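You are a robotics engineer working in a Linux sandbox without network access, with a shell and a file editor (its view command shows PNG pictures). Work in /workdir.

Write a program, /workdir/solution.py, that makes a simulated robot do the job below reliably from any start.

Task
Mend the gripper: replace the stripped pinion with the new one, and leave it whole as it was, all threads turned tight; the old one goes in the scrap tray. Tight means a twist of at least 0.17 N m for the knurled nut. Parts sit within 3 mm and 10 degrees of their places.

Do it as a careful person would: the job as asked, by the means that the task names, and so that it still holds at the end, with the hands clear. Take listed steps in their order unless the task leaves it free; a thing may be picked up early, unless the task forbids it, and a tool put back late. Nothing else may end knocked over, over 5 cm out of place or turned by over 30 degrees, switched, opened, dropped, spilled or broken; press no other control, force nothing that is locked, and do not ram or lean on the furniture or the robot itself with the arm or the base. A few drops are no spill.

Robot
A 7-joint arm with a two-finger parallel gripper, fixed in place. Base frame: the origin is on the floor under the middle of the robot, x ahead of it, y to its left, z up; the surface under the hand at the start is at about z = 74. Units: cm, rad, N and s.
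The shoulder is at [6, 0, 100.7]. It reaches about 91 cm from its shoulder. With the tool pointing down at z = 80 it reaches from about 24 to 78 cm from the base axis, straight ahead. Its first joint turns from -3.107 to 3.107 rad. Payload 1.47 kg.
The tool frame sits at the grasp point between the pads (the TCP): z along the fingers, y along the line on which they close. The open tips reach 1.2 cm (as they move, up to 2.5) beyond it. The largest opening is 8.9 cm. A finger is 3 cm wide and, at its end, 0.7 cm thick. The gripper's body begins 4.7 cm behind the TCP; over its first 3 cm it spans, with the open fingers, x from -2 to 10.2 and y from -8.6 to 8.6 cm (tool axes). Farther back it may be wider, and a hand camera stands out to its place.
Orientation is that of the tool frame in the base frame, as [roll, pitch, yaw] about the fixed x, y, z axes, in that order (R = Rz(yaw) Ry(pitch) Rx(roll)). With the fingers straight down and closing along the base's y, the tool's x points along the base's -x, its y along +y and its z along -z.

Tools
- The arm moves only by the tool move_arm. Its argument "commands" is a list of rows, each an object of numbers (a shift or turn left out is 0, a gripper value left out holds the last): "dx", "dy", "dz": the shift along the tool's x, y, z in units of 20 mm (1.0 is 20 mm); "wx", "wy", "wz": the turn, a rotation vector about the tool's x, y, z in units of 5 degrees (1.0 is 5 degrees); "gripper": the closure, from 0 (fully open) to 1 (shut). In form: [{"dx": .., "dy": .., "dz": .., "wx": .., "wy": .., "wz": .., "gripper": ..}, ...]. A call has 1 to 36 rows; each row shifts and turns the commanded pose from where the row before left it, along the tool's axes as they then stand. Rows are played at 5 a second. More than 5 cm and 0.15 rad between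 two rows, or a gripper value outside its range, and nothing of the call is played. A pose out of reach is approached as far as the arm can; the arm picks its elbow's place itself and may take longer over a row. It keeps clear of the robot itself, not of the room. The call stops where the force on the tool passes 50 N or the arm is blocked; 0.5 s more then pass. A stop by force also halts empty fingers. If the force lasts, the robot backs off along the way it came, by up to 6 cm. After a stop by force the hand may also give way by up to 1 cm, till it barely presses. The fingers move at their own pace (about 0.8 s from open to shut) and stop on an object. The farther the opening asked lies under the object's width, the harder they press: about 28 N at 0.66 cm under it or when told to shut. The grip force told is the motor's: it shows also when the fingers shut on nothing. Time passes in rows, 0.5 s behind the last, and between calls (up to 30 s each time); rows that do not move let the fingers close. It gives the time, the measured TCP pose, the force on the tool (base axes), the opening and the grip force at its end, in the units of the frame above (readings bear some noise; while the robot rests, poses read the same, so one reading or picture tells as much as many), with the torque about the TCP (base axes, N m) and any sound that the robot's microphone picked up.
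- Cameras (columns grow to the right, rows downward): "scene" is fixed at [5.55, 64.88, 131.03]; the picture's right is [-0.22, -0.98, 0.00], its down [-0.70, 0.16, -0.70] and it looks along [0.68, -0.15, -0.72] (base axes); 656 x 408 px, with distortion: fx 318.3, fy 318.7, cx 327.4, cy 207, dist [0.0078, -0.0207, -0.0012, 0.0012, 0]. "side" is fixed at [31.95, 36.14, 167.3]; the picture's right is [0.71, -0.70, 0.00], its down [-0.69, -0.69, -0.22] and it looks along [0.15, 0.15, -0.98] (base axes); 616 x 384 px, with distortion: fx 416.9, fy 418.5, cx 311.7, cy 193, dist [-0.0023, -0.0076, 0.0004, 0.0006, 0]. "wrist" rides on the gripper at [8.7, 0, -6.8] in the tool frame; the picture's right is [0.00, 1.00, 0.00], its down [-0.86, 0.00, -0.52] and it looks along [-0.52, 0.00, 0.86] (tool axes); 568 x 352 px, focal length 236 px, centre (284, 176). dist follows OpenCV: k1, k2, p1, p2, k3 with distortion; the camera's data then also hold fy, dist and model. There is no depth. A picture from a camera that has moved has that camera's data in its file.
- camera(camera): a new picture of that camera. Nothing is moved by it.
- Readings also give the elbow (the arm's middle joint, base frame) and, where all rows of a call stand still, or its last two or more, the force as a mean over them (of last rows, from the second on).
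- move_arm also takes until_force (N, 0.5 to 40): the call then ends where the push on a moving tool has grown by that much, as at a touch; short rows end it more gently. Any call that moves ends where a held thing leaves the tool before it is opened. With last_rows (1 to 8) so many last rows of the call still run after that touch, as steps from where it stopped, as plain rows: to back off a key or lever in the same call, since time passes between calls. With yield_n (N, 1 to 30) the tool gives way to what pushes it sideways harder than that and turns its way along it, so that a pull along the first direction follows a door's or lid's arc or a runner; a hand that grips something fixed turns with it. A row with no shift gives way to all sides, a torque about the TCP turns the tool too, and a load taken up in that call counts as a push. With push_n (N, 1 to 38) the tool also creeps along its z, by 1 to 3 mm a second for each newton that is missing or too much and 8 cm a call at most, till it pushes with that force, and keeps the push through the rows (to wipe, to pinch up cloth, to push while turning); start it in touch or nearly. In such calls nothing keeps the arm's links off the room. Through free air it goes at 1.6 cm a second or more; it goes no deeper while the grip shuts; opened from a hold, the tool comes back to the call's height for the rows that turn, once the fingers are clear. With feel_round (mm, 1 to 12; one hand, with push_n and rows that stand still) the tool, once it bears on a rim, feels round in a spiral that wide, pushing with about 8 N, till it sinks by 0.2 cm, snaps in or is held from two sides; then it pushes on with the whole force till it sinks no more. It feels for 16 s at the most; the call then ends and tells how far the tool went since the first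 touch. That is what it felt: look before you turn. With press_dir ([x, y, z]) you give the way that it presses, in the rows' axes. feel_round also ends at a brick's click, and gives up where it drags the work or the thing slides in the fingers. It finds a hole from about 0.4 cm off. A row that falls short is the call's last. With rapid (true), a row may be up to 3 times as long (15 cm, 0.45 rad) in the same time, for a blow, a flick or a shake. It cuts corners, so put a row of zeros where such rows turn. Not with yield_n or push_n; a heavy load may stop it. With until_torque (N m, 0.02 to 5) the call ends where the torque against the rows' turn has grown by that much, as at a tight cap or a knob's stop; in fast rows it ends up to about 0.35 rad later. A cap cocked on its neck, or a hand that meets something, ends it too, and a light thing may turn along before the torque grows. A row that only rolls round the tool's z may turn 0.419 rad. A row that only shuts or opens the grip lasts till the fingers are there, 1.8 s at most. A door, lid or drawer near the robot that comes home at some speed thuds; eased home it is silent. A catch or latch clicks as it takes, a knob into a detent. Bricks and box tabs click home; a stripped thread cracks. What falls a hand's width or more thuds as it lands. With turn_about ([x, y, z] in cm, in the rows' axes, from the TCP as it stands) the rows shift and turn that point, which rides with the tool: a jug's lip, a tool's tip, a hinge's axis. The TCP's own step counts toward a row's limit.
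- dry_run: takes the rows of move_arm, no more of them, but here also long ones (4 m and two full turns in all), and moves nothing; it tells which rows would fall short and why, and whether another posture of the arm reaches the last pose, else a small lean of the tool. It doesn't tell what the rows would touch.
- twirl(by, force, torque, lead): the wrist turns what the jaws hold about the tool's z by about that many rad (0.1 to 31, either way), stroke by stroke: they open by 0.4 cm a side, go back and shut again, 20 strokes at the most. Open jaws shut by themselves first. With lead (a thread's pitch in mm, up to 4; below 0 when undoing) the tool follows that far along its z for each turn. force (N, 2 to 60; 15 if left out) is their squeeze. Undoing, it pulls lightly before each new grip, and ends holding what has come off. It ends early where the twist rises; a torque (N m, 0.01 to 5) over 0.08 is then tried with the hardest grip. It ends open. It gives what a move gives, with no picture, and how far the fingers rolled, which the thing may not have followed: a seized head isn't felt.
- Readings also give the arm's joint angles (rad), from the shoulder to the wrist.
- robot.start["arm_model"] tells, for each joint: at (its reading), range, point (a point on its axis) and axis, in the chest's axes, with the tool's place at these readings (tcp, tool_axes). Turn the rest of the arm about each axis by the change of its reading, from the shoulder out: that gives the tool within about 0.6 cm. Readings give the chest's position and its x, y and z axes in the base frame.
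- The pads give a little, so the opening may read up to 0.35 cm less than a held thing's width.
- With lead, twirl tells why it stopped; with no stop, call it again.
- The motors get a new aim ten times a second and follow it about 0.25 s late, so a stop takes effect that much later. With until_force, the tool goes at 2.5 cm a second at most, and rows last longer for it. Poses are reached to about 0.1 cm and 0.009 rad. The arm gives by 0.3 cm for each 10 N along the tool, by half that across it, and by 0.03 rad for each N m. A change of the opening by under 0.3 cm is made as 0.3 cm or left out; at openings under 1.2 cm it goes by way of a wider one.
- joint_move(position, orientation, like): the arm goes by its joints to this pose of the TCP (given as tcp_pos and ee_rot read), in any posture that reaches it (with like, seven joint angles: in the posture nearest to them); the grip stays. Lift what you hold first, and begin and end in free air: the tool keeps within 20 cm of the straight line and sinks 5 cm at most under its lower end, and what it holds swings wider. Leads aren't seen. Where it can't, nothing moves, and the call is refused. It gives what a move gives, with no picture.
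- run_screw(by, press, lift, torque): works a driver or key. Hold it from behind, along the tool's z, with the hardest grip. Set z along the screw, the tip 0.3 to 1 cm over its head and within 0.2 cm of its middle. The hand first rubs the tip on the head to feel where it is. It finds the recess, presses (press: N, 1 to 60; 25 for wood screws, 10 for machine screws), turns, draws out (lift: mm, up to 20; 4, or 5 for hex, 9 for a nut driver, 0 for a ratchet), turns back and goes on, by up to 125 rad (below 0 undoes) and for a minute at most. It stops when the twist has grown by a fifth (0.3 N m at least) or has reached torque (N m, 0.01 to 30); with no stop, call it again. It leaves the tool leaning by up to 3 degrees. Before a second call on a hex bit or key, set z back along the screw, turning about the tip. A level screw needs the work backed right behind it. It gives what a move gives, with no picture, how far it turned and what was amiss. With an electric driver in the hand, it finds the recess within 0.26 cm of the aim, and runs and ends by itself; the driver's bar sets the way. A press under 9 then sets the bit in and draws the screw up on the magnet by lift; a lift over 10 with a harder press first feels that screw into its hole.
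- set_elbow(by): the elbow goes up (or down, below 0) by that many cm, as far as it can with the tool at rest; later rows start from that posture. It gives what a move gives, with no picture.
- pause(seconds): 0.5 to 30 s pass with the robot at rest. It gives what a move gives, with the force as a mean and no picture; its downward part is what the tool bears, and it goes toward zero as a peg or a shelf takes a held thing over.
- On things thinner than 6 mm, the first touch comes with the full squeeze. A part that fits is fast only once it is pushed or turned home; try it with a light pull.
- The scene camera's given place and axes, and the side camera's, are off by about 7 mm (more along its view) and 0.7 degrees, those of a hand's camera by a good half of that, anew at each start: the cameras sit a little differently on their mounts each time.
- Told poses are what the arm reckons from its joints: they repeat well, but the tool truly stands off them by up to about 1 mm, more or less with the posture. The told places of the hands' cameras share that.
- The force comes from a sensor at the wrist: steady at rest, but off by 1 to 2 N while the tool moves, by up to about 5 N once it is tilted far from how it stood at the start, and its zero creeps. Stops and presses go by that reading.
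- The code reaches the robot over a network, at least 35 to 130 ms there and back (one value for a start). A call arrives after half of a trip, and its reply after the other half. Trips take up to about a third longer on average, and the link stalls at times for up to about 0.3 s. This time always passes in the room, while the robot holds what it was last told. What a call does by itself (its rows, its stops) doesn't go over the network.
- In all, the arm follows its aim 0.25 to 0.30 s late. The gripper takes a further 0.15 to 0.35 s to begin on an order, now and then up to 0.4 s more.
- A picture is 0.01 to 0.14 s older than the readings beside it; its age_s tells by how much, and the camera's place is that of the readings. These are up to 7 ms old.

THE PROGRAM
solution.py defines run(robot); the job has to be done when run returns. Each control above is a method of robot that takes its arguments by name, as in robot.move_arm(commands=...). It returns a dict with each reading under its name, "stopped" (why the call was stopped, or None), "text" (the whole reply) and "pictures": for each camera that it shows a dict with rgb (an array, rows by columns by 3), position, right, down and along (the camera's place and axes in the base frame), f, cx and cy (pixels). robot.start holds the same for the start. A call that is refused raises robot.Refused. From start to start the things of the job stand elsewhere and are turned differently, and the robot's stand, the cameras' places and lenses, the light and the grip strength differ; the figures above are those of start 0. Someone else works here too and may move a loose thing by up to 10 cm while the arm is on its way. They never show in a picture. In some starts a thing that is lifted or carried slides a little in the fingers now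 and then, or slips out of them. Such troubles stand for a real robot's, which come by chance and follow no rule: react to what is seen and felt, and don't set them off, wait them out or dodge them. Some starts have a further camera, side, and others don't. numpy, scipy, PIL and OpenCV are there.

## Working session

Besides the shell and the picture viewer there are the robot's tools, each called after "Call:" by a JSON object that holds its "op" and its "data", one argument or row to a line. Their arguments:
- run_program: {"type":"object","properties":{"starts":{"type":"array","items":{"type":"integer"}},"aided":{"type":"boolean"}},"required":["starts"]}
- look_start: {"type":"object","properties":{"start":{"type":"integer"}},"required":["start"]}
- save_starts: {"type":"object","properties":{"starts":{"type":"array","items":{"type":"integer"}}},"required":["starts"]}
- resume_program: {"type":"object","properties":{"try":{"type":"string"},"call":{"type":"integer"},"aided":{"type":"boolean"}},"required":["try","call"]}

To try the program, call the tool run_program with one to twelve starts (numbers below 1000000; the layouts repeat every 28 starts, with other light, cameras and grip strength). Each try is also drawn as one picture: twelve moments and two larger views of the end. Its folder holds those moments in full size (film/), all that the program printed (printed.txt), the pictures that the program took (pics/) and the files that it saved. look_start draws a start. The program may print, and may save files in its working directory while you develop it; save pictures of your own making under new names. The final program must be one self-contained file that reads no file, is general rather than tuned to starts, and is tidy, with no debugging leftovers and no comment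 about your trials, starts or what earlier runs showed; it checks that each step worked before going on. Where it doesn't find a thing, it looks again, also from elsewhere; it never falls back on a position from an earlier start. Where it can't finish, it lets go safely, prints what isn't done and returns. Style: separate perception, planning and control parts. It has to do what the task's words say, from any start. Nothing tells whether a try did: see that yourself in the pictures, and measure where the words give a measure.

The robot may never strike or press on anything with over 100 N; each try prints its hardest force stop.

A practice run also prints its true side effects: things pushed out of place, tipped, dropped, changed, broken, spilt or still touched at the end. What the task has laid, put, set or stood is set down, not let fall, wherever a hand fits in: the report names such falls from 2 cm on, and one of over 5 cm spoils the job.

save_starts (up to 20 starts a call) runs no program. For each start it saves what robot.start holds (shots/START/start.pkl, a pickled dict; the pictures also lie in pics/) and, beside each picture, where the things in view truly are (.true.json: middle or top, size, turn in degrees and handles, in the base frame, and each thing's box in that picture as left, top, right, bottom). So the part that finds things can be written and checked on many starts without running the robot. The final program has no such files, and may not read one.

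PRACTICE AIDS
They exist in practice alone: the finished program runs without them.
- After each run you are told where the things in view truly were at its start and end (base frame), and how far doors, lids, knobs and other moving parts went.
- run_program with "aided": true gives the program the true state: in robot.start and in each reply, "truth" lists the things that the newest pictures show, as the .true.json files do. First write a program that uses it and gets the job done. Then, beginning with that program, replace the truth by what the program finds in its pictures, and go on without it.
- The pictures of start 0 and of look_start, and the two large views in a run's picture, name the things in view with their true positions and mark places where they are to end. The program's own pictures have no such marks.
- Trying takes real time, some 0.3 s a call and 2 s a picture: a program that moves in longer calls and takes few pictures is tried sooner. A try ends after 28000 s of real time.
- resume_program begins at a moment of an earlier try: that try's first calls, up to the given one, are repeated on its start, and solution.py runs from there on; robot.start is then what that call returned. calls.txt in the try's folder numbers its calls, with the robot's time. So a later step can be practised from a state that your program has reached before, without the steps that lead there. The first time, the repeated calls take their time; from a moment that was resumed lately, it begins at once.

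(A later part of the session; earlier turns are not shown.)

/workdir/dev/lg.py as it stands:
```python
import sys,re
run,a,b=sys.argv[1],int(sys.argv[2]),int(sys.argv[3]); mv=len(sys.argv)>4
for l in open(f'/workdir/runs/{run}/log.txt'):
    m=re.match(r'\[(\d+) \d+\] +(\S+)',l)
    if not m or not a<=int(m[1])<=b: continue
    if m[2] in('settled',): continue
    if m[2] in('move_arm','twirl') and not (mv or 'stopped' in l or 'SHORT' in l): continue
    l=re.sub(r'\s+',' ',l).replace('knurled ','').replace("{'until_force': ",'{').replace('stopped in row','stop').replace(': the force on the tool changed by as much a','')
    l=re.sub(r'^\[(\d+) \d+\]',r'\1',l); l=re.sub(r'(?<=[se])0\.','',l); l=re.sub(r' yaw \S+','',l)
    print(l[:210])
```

View /tmp/a.png

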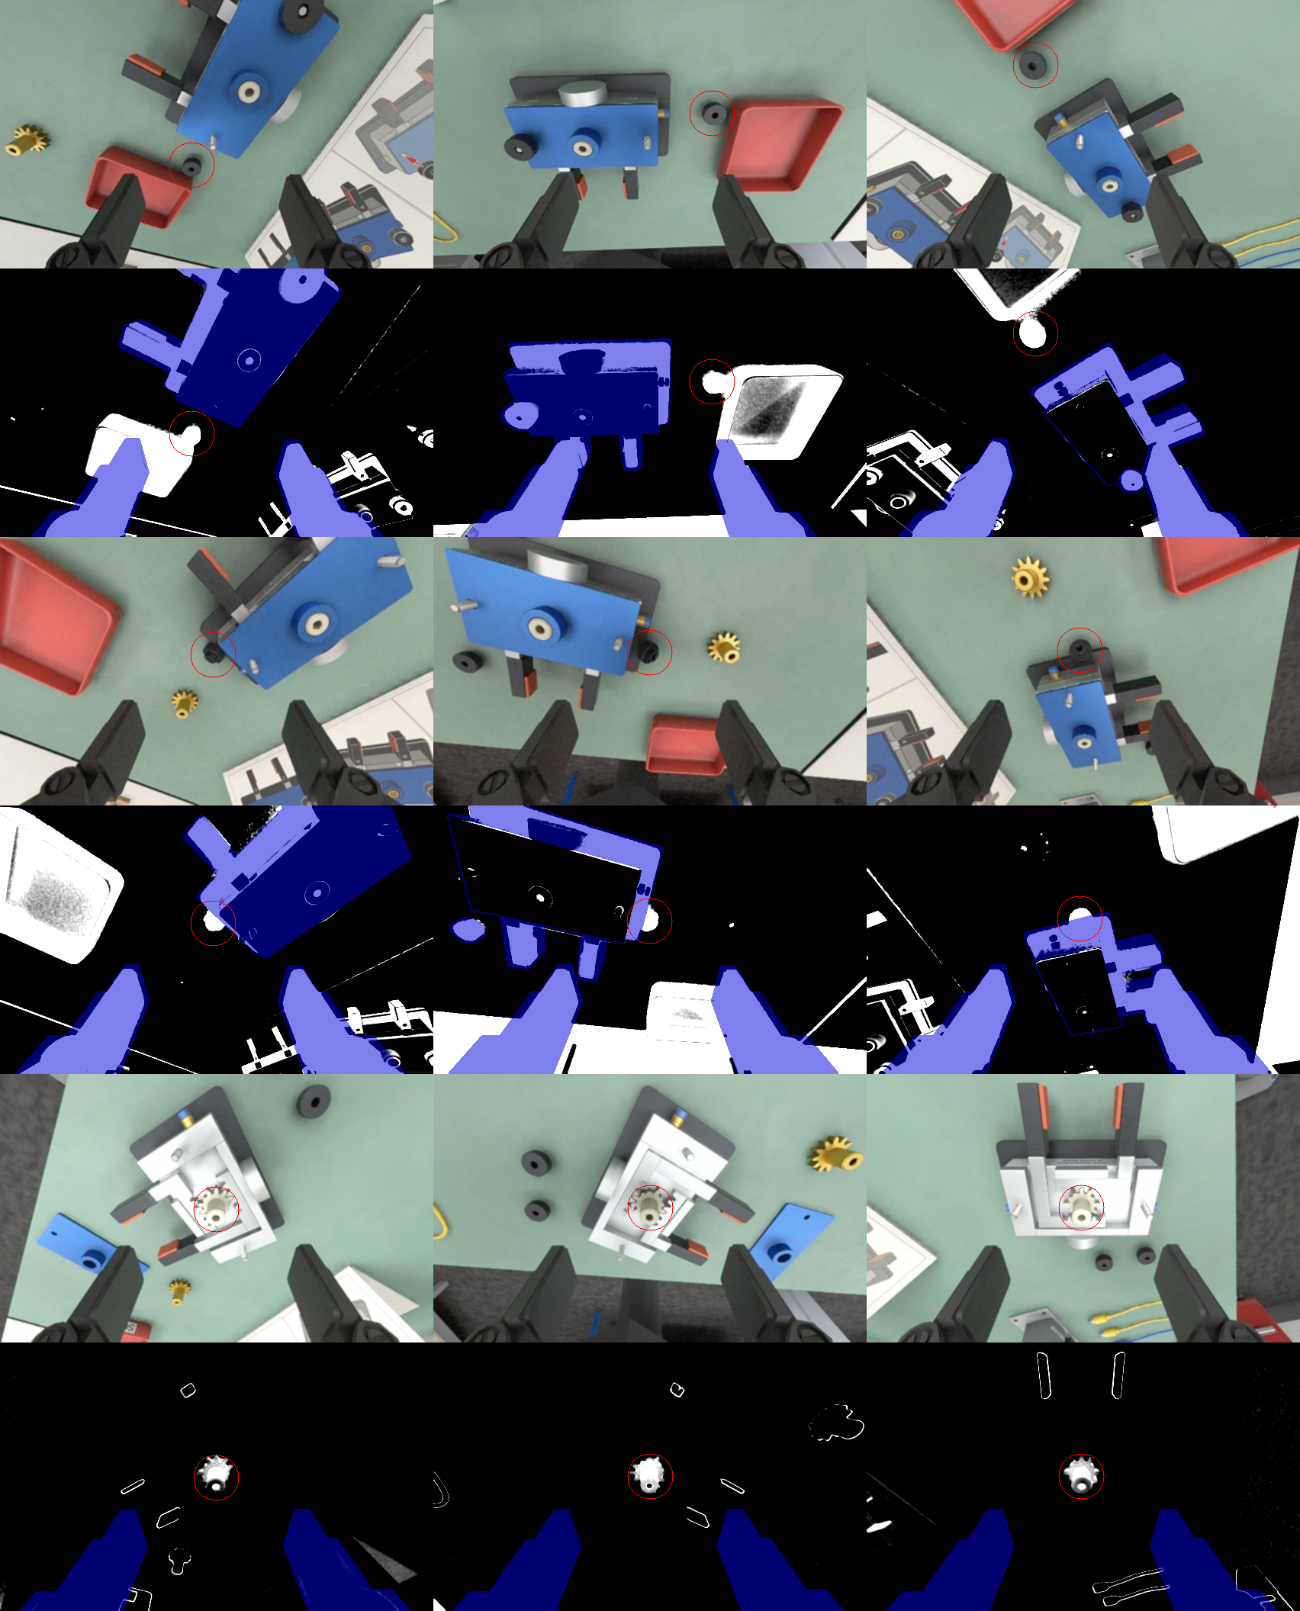

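```bash
cd /workdir/dev; python3 lg.py 019_start19 338 404 mv | grep -v "^3[4-9]. move_arm" | head -40; python3 lg.py 019_start19 385 404 mv | grep move_arm; echo; python3 lg.py 019_start4 466 500 mv; echo;  python3 lg.py 019_start12 242 264 mv
```

```text
338 move_arm 12 {8} [40.37, 54.32, 79.09] q7 1.068 F [0.2, 0.1, -0.3] T 0.0 w 2.36 
339 move_arm 12 [40.41, 54.33, 80.52] q7 1.068 F [-0.1, -0.3, 0.9] T 0.0 w 0.0 
340 DROP nut from [40.41 54.33 80.52] body-local [([-13.3, 0.4, -3.6], 0), ([-5.0, 9.3, -3.1], 90)] 
340 PRINT Trying again: the nut slipped out of the fingers. 
342 PRINT Looking for the nut. 
353 identify nut True place [40.45 54.3 77.76] [40.54 52.92 75.22] lean 90.0 s65 s65 s65 s63 s63 s74 s74 s74 s66 s81 s81 s81 s74 s82 | true-est [-0.03 0.02 -0.02] tilt 90 
357 track nut True [40.54 52.92 75.22] lean 90.0 | true-est [-0.03 0.02 -0.02] tilt 90 
359 track nut True [40.54 52.92 75.22] lean 90.0 | true-est [-0.03 0.02 -0.02] tilt 90 
362 track nut True [40.54 52.92 75.22] lean 90.0 | true-est [-0.03 0.02 -0.02] tilt 90 
370 letgo nut foot [40.301, 54.203, 73.8] 
372 PRINT Looking for the nut. 
384 identify nut True place [40.14 55.09 74.02] [40.26 55.14 75.22] lean 90.0 s66 s64 s64 s63 s63 s82 s73 s74 s74 s74 s82 s82 s82 s82 | true-est [ 0.03 -0.1 -0.02] tilt 90 
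389 track nut True [40.26 55.14 75.22] lean 90.0 | true-est [ 0.03 -0.1 -0.02] tilt 90 
391 track nut True [40.26 55.14 75.22] lean 90.0 | true-est [ 0.03 -0.1 -0.02] tilt 90 
395 track nut True [40.26 55.14 75.22] lean 90.0 | true-est [ 0.03 -0.1 -0.02] tilt 90 
400 move_arm 19 [45.51, 43.46, 84.99] q7 -0.539 F [-0.3, -0.3, 0.2] T 0.01 w 2.32 
401 move_arm 11 [48.96, 27.94, 85.05] q7 -1.888 F [2.8, -0.5, -2.4] T 0.3 w 2.32 
402 move_arm 15 {6} [48.91, 28.04, 78.74] q7 -1.504 F [2.6, -0.2, -1.9] T 0.24 w 2.32 SHORT 
403 move_arm 16 {3} [48.97, 28.12, 78.21] q7 -1.457 F [2.7, -0.9, -2.5] T 0.34 w 2.32 SHORT 
403 PRINT Trying again: nothing was felt under the nut. 
404 move_arm 4 [48.94, 28.06, 85.02] q7 -1.395 F [2.7, -0.5, -2.8] T 0.28 w 2.32 
385 move_arm 6 [45.5, 43.47, 86.04] q7 -2.841 F [0.1, -0.7, 0.5] T 0.0 w 8.87 
386 move_arm 36 [45.5, 43.39, 85.0] q7 1.81 F [0.1, -0.4, 0.7] T 0.0 w 8.87 
387 move_arm 1 [45.49, 43.4, 85.0] q7 1.808 F [-0.1, -0.5, 0.7] T 0.0 w 8.87 
388 move_arm 5 [40.45, 53.84, 84.99] q7 1.909 F [-0.2, -0.8, 0.8] T 0.0 w 3.96 
390 move_arm 13 {8} [40.48, 53.7, 79.1] q7 1.883 F [-0.3, -0.1, 0.8] T 0.0 w 3.96 
392 move_arm 4 [40.44, 53.79, 79.13] q7 1.887 F [0.0, -0.3, 0.7] T 0.0 w 3.96 
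393 move_arm 4 [40.48, 53.75, 79.16] q7 1.885 F [0.0, -0.2, 0.9] T 0.0 w 3.96 
394 move_arm 6 {6} [40.52, 53.76, 76.77] q7 1.876 F [-0.1, -0.2, 0.4] T 0.0 w 3.96 
396 move_arm 1 [40.52, 53.75, 76.78] q7 1.876 F [-0.1, -0.1, 0.4] T 0.0 w 2.32 
397 move_arm 13 {8} [40.47, 53.74, 79.28] q7 1.885 F [0.1, -0.5, 0.1] T 0.0 w 2.32 
398 move_arm 3 [40.43, 53.75, 85.03] q7 1.901 F [0.0, -0.1, 0.5] T 0.0 w 2.32 
399 move_arm 5 [45.59, 43.38, 85.01] q7 1.813 F [-0.2, -0.3, 0.2] T 0.0 w 2.32 
400 move_arm 19 [45.51, 43.46, 84.99] q7 -0.539 F [-0.3, -0.3, 0.2] T 0.01 w 2.32 
401 move_arm 11 [48.96, 27.94, 85.05] q7 -1.888 F [2.8, -0.5, -2.4] T 0.3 w 2.32 
402 move_arm 15 {6} [48.91, 28.04, 78.74] q7 -1.504 F [2.6, -0.2, -1.9] T 0.24 w 2.32 SHORT 
403 move_arm 16 {3} [48.97, 28.12, 78.21] q7 -1.457 F [2.7, -0.9, -2.5] T 0.34 w 2.32 SHORT 
404 move_arm 4 [48.94, 28.06, 85.02] q7 -1.395 F [2.7, -0.5, -2.8] T 0.28 w 2.32 

466 move_arm 12 [62.25, 13.36, 80.51] q7 -1.684 F [-0.2, 0.2, -0.3] T 0.0 w 0.0 
467 DROP nut from [62.25 13.36 80.51] body-local [([5.4, 12.8, -3.1], 90), ([5.6, -0.1, 1.1], 0)] 
467 PRINT Trying again: the nut slipped out of the fingers. 
468 move_arm 1 [62.25, 13.36, 80.51] q7 -1.684 F [-0.1, 0.3, -0.3] T 0.0 w 3.18 
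469 move_arm 3 [62.19, 13.33, 85.02] q7 -1.669 F [0.1, -0.1, -0.3] T -0.01 w 3.18 
469 PRINT Looking for the nut. 
470 move_arm 1 [62.2, 13.34, 85.01] q7 -1.669 F [0.0, -0.2, -0.4] T 0.0 w 8.88 
471 move_arm 5 [62.25, 13.39, 85.94] q7 -2.128 F [-0.4, -0.2, -0.3] T 0.0 w 8.88 
473 move_arm 6 [49.8, 15.4, 85.96] q7 -2.1 F [0.0, -0.1, 0.3] T 0.0 w 8.88 
474 move_arm 17 [49.84, 15.4, 85.99] q7 -0.019 F [0.2, 0.1, -0.7] T 0.01 w 8.88 
475 move_arm 6 [62.22, 13.38, 85.96] q7 -0.087 F [-0.1, -0.2, -0.1] T 0.01 w 8.88 
477 move_arm 6 [49.81, 15.47, 85.97] q7 -0.017 F [-0.1, -0.1, -0.2] T 0.0 w 8.88 
478 move_arm 17 [49.81, 15.42, 85.96] q7 2.051 F [-0.1, 0.0, -0.2] T 0.0 w 8.88 
479 move_arm 6 [62.26, 13.37, 85.86] q7 1.967 F [-0.3, -0.1, -0.1] T 0.01 w 8.88 
480 identify nut True place [62.25 13.36 77.8 ] [62.92 14.05 75.18] lean 90.0 s69 s69 s67 s67 s69 s82 s82 s77 s77 s77 s76 s82 s82 s83 | true-est [ 0.02 -0.09 0.02] tilt 90 
481 move_arm 6 [49.78, 15.41, 85.9] q7 2.051 F [-0.2, -0.3, -0.3] T 0.01 w 8.88 
482 move_arm 11 [49.82, 15.43, 84.96] q7 0.698 F [-0.2, 0.2, -0.3] T 0.01 w 8.88 
483 move_arm 6 [64.6, 13.07, 84.99] q7 0.527 F [-0.3, 0.2, -1.5] T 0.01 w 4.0 
484 track nut True [62.92 14.05 75.18] lean 90.0 | true-est [ 0.02 -0.09 0.02] tilt 90 
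485 move_arm 13 {8} [64.58, 13.18, 79.51] q7 0.503 F [0.0, 0.1, -0.7] T 0.02 w 4.0 
486 track nut True [62.92 14.05 75.18] lean 90.0 | true-est [ 0.02 -0.09 0.02] tilt 90 
487 move_arm 4 [64.6, 13.14, 79.51] q7 0.503 F [-0.1, 0.4, -1.0] T 0.03 w 4.0 
488 move_arm 4 [64.59, 13.01, 79.51] q7 0.501 F [-0.3, 0.2, -0.9] T 0.01 w 4.0 
489 move_arm 4 [64.58, 13.18, 79.49] q7 0.489 F [0.0, 0.3, -1.0] T 0.02 w 4.0 
490 move_arm 4 [64.59, 13.08, 79.52] q7 0.489 F [-0.2, -0.1, -0.7] T 0.0 w 4.0 
491 move_arm 6 {6} [64.65, 13.18, 77.12] q7 0.48 F [-0.1, 0.0, -0.6] T 0.01 w 4.0 
492 track nut True [62.92 14.05 75.18] lean 90.0 | true-est [ 0.02 -0.09 0.02] tilt 90 
493 move_arm 1 [64.65, 13.13, 77.15] q7 0.487 F [0.1, -0.2, -0.2] T 0.02 w 2.41 
494 move_arm 13 {8} [64.66, 13.14, 79.66] q7 0.499 F [0.0, 0.1, -1.1] T 0.01 w 2.41 
495 move_arm 3 [64.65, 13.07, 84.97] q7 0.525 F [0.0, 0.3, -1.1] T 0.03 w 2.41 
496 move_arm 7 [49.79, 15.41, 84.98] q7 0.684 F [-0.1, -0.1, -0.7] T 0.0 w 2.41 
497 move_arm 7 [49.82, 15.49, 85.0] q7 -0.01 F [0.0, 0.0, -0.8] T 0.0 w 2.41 
498 move_arm 11 [61.91, 8.42, 84.95] q7 0.372 F [-1.0, -0.8, -1.1] T 0.13 w 2.41 
499 move_arm 15 {6} [61.97, 8.25, 78.56] q7 0.391 F [-0.8, -1.5, -0.2] T 0.19 w 2.41 stop 15: the force on the tool changed by as much 
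499 PRINT Trying again: stop 15s was asked; the commanded pose now lies on the row's line, as far along as the tool got. 
500 move_arm 4 [61.97, 8.26, 84.98] q7 0.347 F [-0.6, -1.4, -0.8] T 0.2 w 2.41 

242 DROP stripped pinion from [54.01 39.89 86.59] body-local [([-1.8, -0.1, 1.0], 51)] 
242 PRINT Trying again: forced drop. 
242 PRINT Also, the stripped pinion slipped out of the fingers. 
243 move_arm 1 [54.01, 39.89, 86.59] q7 -1.895 F [0.2, -0.1, 0.1] T -0.01 w 3.19 
243 PRINT Looking for the stripped pinion. 
244 move_arm 1 [54.01, 39.89, 86.59] q7 -1.895 F [0.1, 0.1, 0.2] T -0.01 w 8.83 
245 move_arm 3 [53.98, 39.9, 86.1] q7 -1.7 F [0.8, -0.1, -0.2] T -0.01 w 8.83 
247 move_arm 17 [54.02, 39.94, 86.08] q7 0.251 F [0.2, 0.0, 0.1] T -0.01 w 8.83 
249 move_arm 17 [53.97, 39.88, 86.08] q7 2.196 F [0.3, 0.3, -0.2] T 0.0 w 8.83 
250 identify stripped pinion True place [54. 39.89 82.84] [53.04 41.36 79.74] lean 114.6 s58 s64 s65 s65 s66 s66 s66 s66 s66 s66 s66 s66 s66 s68 | true-est [-0.58 0.09 0.28] tilt 51 
251 move_arm 14 [54.62, 41.66, 85.03] q7 0.665 F [-0.8, 0.2, -0.5] T 0.01 w 4.96 
252 track stripped pinion True [53.04 41.36 79.74] lean 114.6 | true-est [-0.58 0.09 0.28] tilt 51 
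253 move_arm 5 {8} [54.62, 41.67, 83.32] q7 0.667 F [0.3, -0.3, 0.2] T -0.02 w 4.96 
254 track stripped pinion True [53.04 41.36 79.74] lean 114.6 | true-est [-0.58 0.09 0.28] tilt 51 
255 move_arm 6 {6} [54.66, 41.71, 81.62] q7 0.665 F [0.5, -0.2, 0.8] T -0.01 w 4.96 stop 6 
255 PRINT Trying again: stop 6s was asked; the commanded pose now lies on the row's line, as far along as the tool got. 
256 move_arm 1 [54.71, 41.64, 81.54] q7 0.665 F [0.7, -2.4, -1.6] T -0.01 w 6.51 
257 move_arm 3 [54.7, 41.7, 85.11] q7 0.66 F [0.3, 0.1, 0.2] T -0.02 w 6.57 
258 move_arm 2 [54.58, 41.66, 85.12] q7 0.661 F [1.0, 0.4, 0.3] T -0.01 w 4.96 
259 track stripped pinion True [53.04 41.36 79.74] lean 114.6 | true-est [-0.58 0.09 0.28] tilt 51 
260 move_arm 5 {8} [54.65, 41.56, 83.29] q7 0.66 F [0.4, 0.5, -0.1] T 0.0 w 4.96 
261 track stripped pinion True [53.04 41.36 79.74] lean 114.6 | true-est [-0.58 0.09 0.28] tilt 51 
262 move_arm 4 [54.6, 41.7, 83.29] q7 0.661 F [0.1, 0.2, -0.1] T -0.01 w 4.96 
263 move_arm 4 [54.65, 41.63, 83.3] q7 0.653 F [0.3, 0.3, 0.0] T 0.0 w 4.96 
264 move_arm 6 {6} [54.69, 41.68, 81.62] q7 0.651 F [0.7, -0.4, 0.0] T -0.03 w 4.96 stop 6 
264 PRINT Trying again: stop 6s was asked; the commanded pose now lies on the row's line, as far along as the tool got. 
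```

```bash
cd /workdir/dev; python3 lg.py 019_start23 58 235 | cut -c1-200; echo; python3 lg.py 019_start23 406 470;  echo; python3 lg.py 019_start9 367 450
```

```text
58 DROP nut from [43.49 35.2 86.64] body-local [([-5.7, 0.0, 1.1], 0), ([4.2, -1.8, 1.6], 90)] 
58 PRINT Trying again: forced drop. 
58 PRINT Also, the nut slipped out of the fingers. 
59 PRINT Looking for the nut. 
66 identify nut True place [43.49 35.2 83.89] [41.9 35.37 79.91] lean 90.0 s80 s80 s80 s84 s84 s85 s74 s89 s89 s89 s73 s80 s85 s89 | true-est [-0.03 -0.06 -0.01] tilt 90 
68 track nut True [41.9 35.37 79.91] lean 90.0 | true-est [-0.03 -0.06 -0.01] tilt 90 
70 track nut True [41.9 35.37 79.91] lean 90.0 | true-est [-0.03 -0.06 -0.01] tilt 90 
75 track nut True [41.9 35.37 79.91] lean 90.0 | true-est [-0.03 -0.06 -0.01] tilt 90 
82 move_arm 16 {3} [52.3, 43.59, 76.77] q7 1.97 F [-0.2, 0.6, 0.1] T -0.01 w 2.35 stop 12: the force on the tool changed by as much 
82 letgo nut foot [52.295, 43.584, 73.77] 
84 PRINT Looking for the nut. 
96 identify nut True place [52.28 43.8 74.01] [52.56 43.82 75.21] lean 90.0 s75 s69 s69 s70 s70 s86 s86 s86 s86 s77 s77 s77 s78 s88 | true-est [ 0.07 0.03 -0.01] tilt 90 
100 track nut True [52.56 43.82 75.21] lean 90.0 | true-est [ 0.07 0.03 -0.01] tilt 90 
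102 track nut True [52.56 43.82 75.21] lean 90.0 | true-est [ 0.07 0.03 -0.01] tilt 90 
110 track nut True [52.56 43.82 75.21] lean 90.0 | true-est [ 0.07 0.03 -0.01] tilt 90 
116 move_arm 16 {3} [52.3, 43.64, 76.72] q7 1.965 F [0.8, 0.5, 0.4] T -0.02 w 2.32 stop 13: the force on the tool changed by as much 
116 letgo nut foot [52.311, 43.64, 73.72] 
118 PRINT Looking for the nut. 
130 identify nut True place [52.29 43.9 74.01] [52.31 43.91 75.21] lean 90.0 s75 s69 s69 s70 s70 s86 s86 s86 s86 s77 s77 s77 s77 s88 | true-est [ 0.02 -0.06 -0.01] tilt 90 
134 track nut True [52.31 43.91 75.21] lean 90.0 | true-est [ 0.02 -0.06 -0.01] tilt 90 
136 track nut True [52.31 43.91 75.21] lean 90.0 | true-est [ 0.02 -0.06 -0.01] tilt 90 
144 track nut True [52.31 43.91 75.21] lean 90.0 | true-est [ 0.02 -0.06 -0.01] tilt 90 
150 move_arm 16 {3} [52.3, 44.1, 76.81] q7 1.962 F [0.6, 0.9, 0.3] T -0.02 w 2.32 stop 12: the force on the tool changed by as much 
150 letgo nut foot [52.299, 44.103, 73.81] 
152 PRINT Looking for the nut. 
164 identify nut True place [52.31 43.79 74.01] [52.3 43.78 75.21] lean 90.0 s76 s70 s70 s71 s71 s86 s86 s86 s86 s78 s78 s78 s78 s88 | true-est [ 0.03 -0.03 -0.01] tilt 90 
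168 track nut True [52.3 43.78 75.21] lean 90.0 | true-est [ 0.03 -0.03 -0.01] tilt 90 
170 track nut True [52.3 43.78 75.21] lean 90.0 | true-est [ 0.03 -0.03 -0.01] tilt 90 
173 track nut True [52.3 43.78 75.21] lean 90.0 | true-est [ 0.03 -0.03 -0.01] tilt 90 
179 move_arm 16 {3} [52.16, 44.24, 76.79] q7 1.957 F [0.6, 0.9, 0.9] T -0.01 w 2.32 stop 12: the force on the tool changed by as much 
179 letgo nut foot [52.17, 44.255, 73.79] 
181 PRINT Looking for the nut. 
193 identify nut True place [52.17 43.94 74.01] [52.14 43.95 75.21] lean 90.0 s76 s69 s69 s70 s70 s86 s86 s86 s86 s77 s77 s77 s78 s88 | true-est [ 0.05 0. -0.01] tilt 90 
197 track nut True [52.14 43.95 75.21] lean 90.0 | true-est [ 0.05 0. -0.01] tilt 90 
199 track nut True [52.14 43.95 75.21] lean 90.0 | true-est [ 0.05 0. -0.01] tilt 90 
207 track nut True [52.14 43.95 75.21] lean 90.0 | true-est [ 0.05 0. -0.01] tilt 90 
215 move_arm 16 {3} [53.91, 41.61, 76.76] q7 -2.351 F [0.9, 0.3, 0.5] T -0.01 w 2.32 stop 13: the force on the tool changed by as much 
215 letgo nut foot [53.91, 41.609, 73.76] 
217 PRINT Looking for the nut. 
229 identify nut True place [52.99 41.74 74.01] [52.94 41.64 75.21] lean 90.0 s73 s73 s73 s69 s71 s86 s86 s78 s78 s78 s78 s86 s86 s86 | true-est [ 0.01 0. -0.01] tilt 90 
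229 PRINT Trying again: the nut would not stand up. 
234 track nut True [52.94 41.64 75.21] lean 90.0 | true-est [ 0.01 0. -0.01] tilt 90 

406 DROP stripped pinion from [41.55 40.3 86.5 ] body-local [([0.2, 1.4, 1.8], 20)] 
406 PRINT Trying again: forced drop. 
406 PRINT Also, the stripped pinion slipped out of the fingers. 
407 PRINT Looking for the stripped pinion. 
414 identify stripped pinion True place [41.48 40.36 82.79] [42.58 40.73 80.1 ] lean 180.0 s60 s61 s58 s62 s62 s67 s67 s67 s67 s67 s67 s67 s67 s67 | true-est [ 0.22 -0.03 1.5 ] tilt 20 
416 track stripped pinion True [42.58 40.73 80.1 ] lean 180.0 | true-est [ 0.22 -0.03 1.5 ] tilt 20 
418 track stripped pinion True [42.58 40.73 80.1 ] lean 180.0 | true-est [ 0.22 -0.03 1.5 ] tilt 20 
420 track stripped pinion True [42.58 40.73 80.1 ] lean 180.0 | true-est [ 0.22 -0.03 1.5 ] tilt 20 
427 move_arm 16 {3} [39.62, 57.25, 77.68] q7 0.157 F [0.9, 0.9, 0.0] T 0.05 w 3.08 stop 16: the arm was blocked (forearm on something 
427 letgo stripped pinion foot [41.005, 59.574, 76.384] 
429 PRINT Looking for the stripped pinion. 
443 identify stripped pinion True place [40.1 58.07 74.01] [41.76 60.58 75.58] lean 114.6 s57 s66 s66 s66 s55 s54 s54 s54 s54 s54 s54 s54 s54 s67 | true-est [-0.1 -0.09 0.14] tilt 104 
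445 track stripped pinion True [41.76 60.58 75.58] lean 114.6 | true-est [-0.1 -0.09 0.14] tilt 104 
447 track stripped pinion True [41.76 60.58 75.58] lean 114.6 | true-est [-0.1 -0.09 0.14] tilt 104 
455 track stripped pinion True [41.76 60.58 75.58] lean 114.6 | true-est [-0.1 -0.09 0.14] tilt 104 
463 move_arm 16 {3} [37.91, 26.05, 76.49] q7 2.283 F [0.4, 0.3, 0.6] T -0.01 w 3.61 stop 15: the force on the tool changed by as much 
463 letgo stripped pinion foot [37.915, 26.056, 73.49] 
465 PRINT Looking for the stripped pinion. 

367 DROP nut from [42.4 48.37 86.52] body-local [([9.2, -9.9, -3.7], 0), ([-3.9, -0.2, 1.0], 180)] 
367 PRINT Trying again: forced drop. 
367 PRINT Also, the nut slipped out of the fingers. 
368 PRINT Looking for the nut. 
375 identify nut True place [42.41 48.37 83.73] [40.14 51.57 80.26] lean 180.0 s60 s49 s41 s86 s49 s86 e79 | true-est [-0.04 0.03 -0.11] tilt 180 
377 track nut True [40.14 51.57 80.26] lean 180.0 | true-est [-0.04 0.03 -0.11] tilt 180 
379 track nut True [40.14 51.57 80.26] lean 180.0 | true-est [-0.04 0.03 -0.11] tilt 180 
385 track nut True [40.14 51.57 80.26] lean 180.0 | true-est [-0.04 0.03 -0.11] tilt 180 
392 move_arm 16 {3} [45.56, 33.95, 76.7] q7 0.867 F [-1.7, -0.9, 0.1] T -0.11 w 2.4 stop 13: the force on the tool changed by as much 
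392 letgo nut foot [47.617, 35.717, 75.417] 
394 PRINT Looking for the nut. 
408 identify nut True place [46.29 34.62 74.06] [48.42 35.9 75.56] lean 180.0 s83 s50 s51 s74 s56 s55 s83 e83 | true-est [-0.02 -0. -0.11] tilt 180 
412 track nut True [48.42 35.9 75.56] lean 180.0 | true-est [-0.02 -0. -0.11] tilt 180 
414 track nut True [48.42 35.9 75.56] lean 180.0 | true-est [-0.02 -0. -0.11] tilt 180 
419 track nut True [48.42 35.9 75.56] lean 180.0 | true-est [-0.02 -0. -0.11] tilt 180 
420 PRINT Trying again: the fingers missed the nut. 
422 PRINT Looking for the nut. 
434 identify nut True place [48.42 35.9 75.56] [48.42 36.47 75.56] lean 180.0 s50 s84 s50 s50 s50 s84 e86 
438 track nut True [48.42 36.47 75.56] lean 180.0 
440 track nut True [48.42 36.47 75.56] lean 180.0 
448 track nut True [48.42 36.47 75.56] lean 180.0 
449 PRINT Trying again: the fingers missed the nut. 
```

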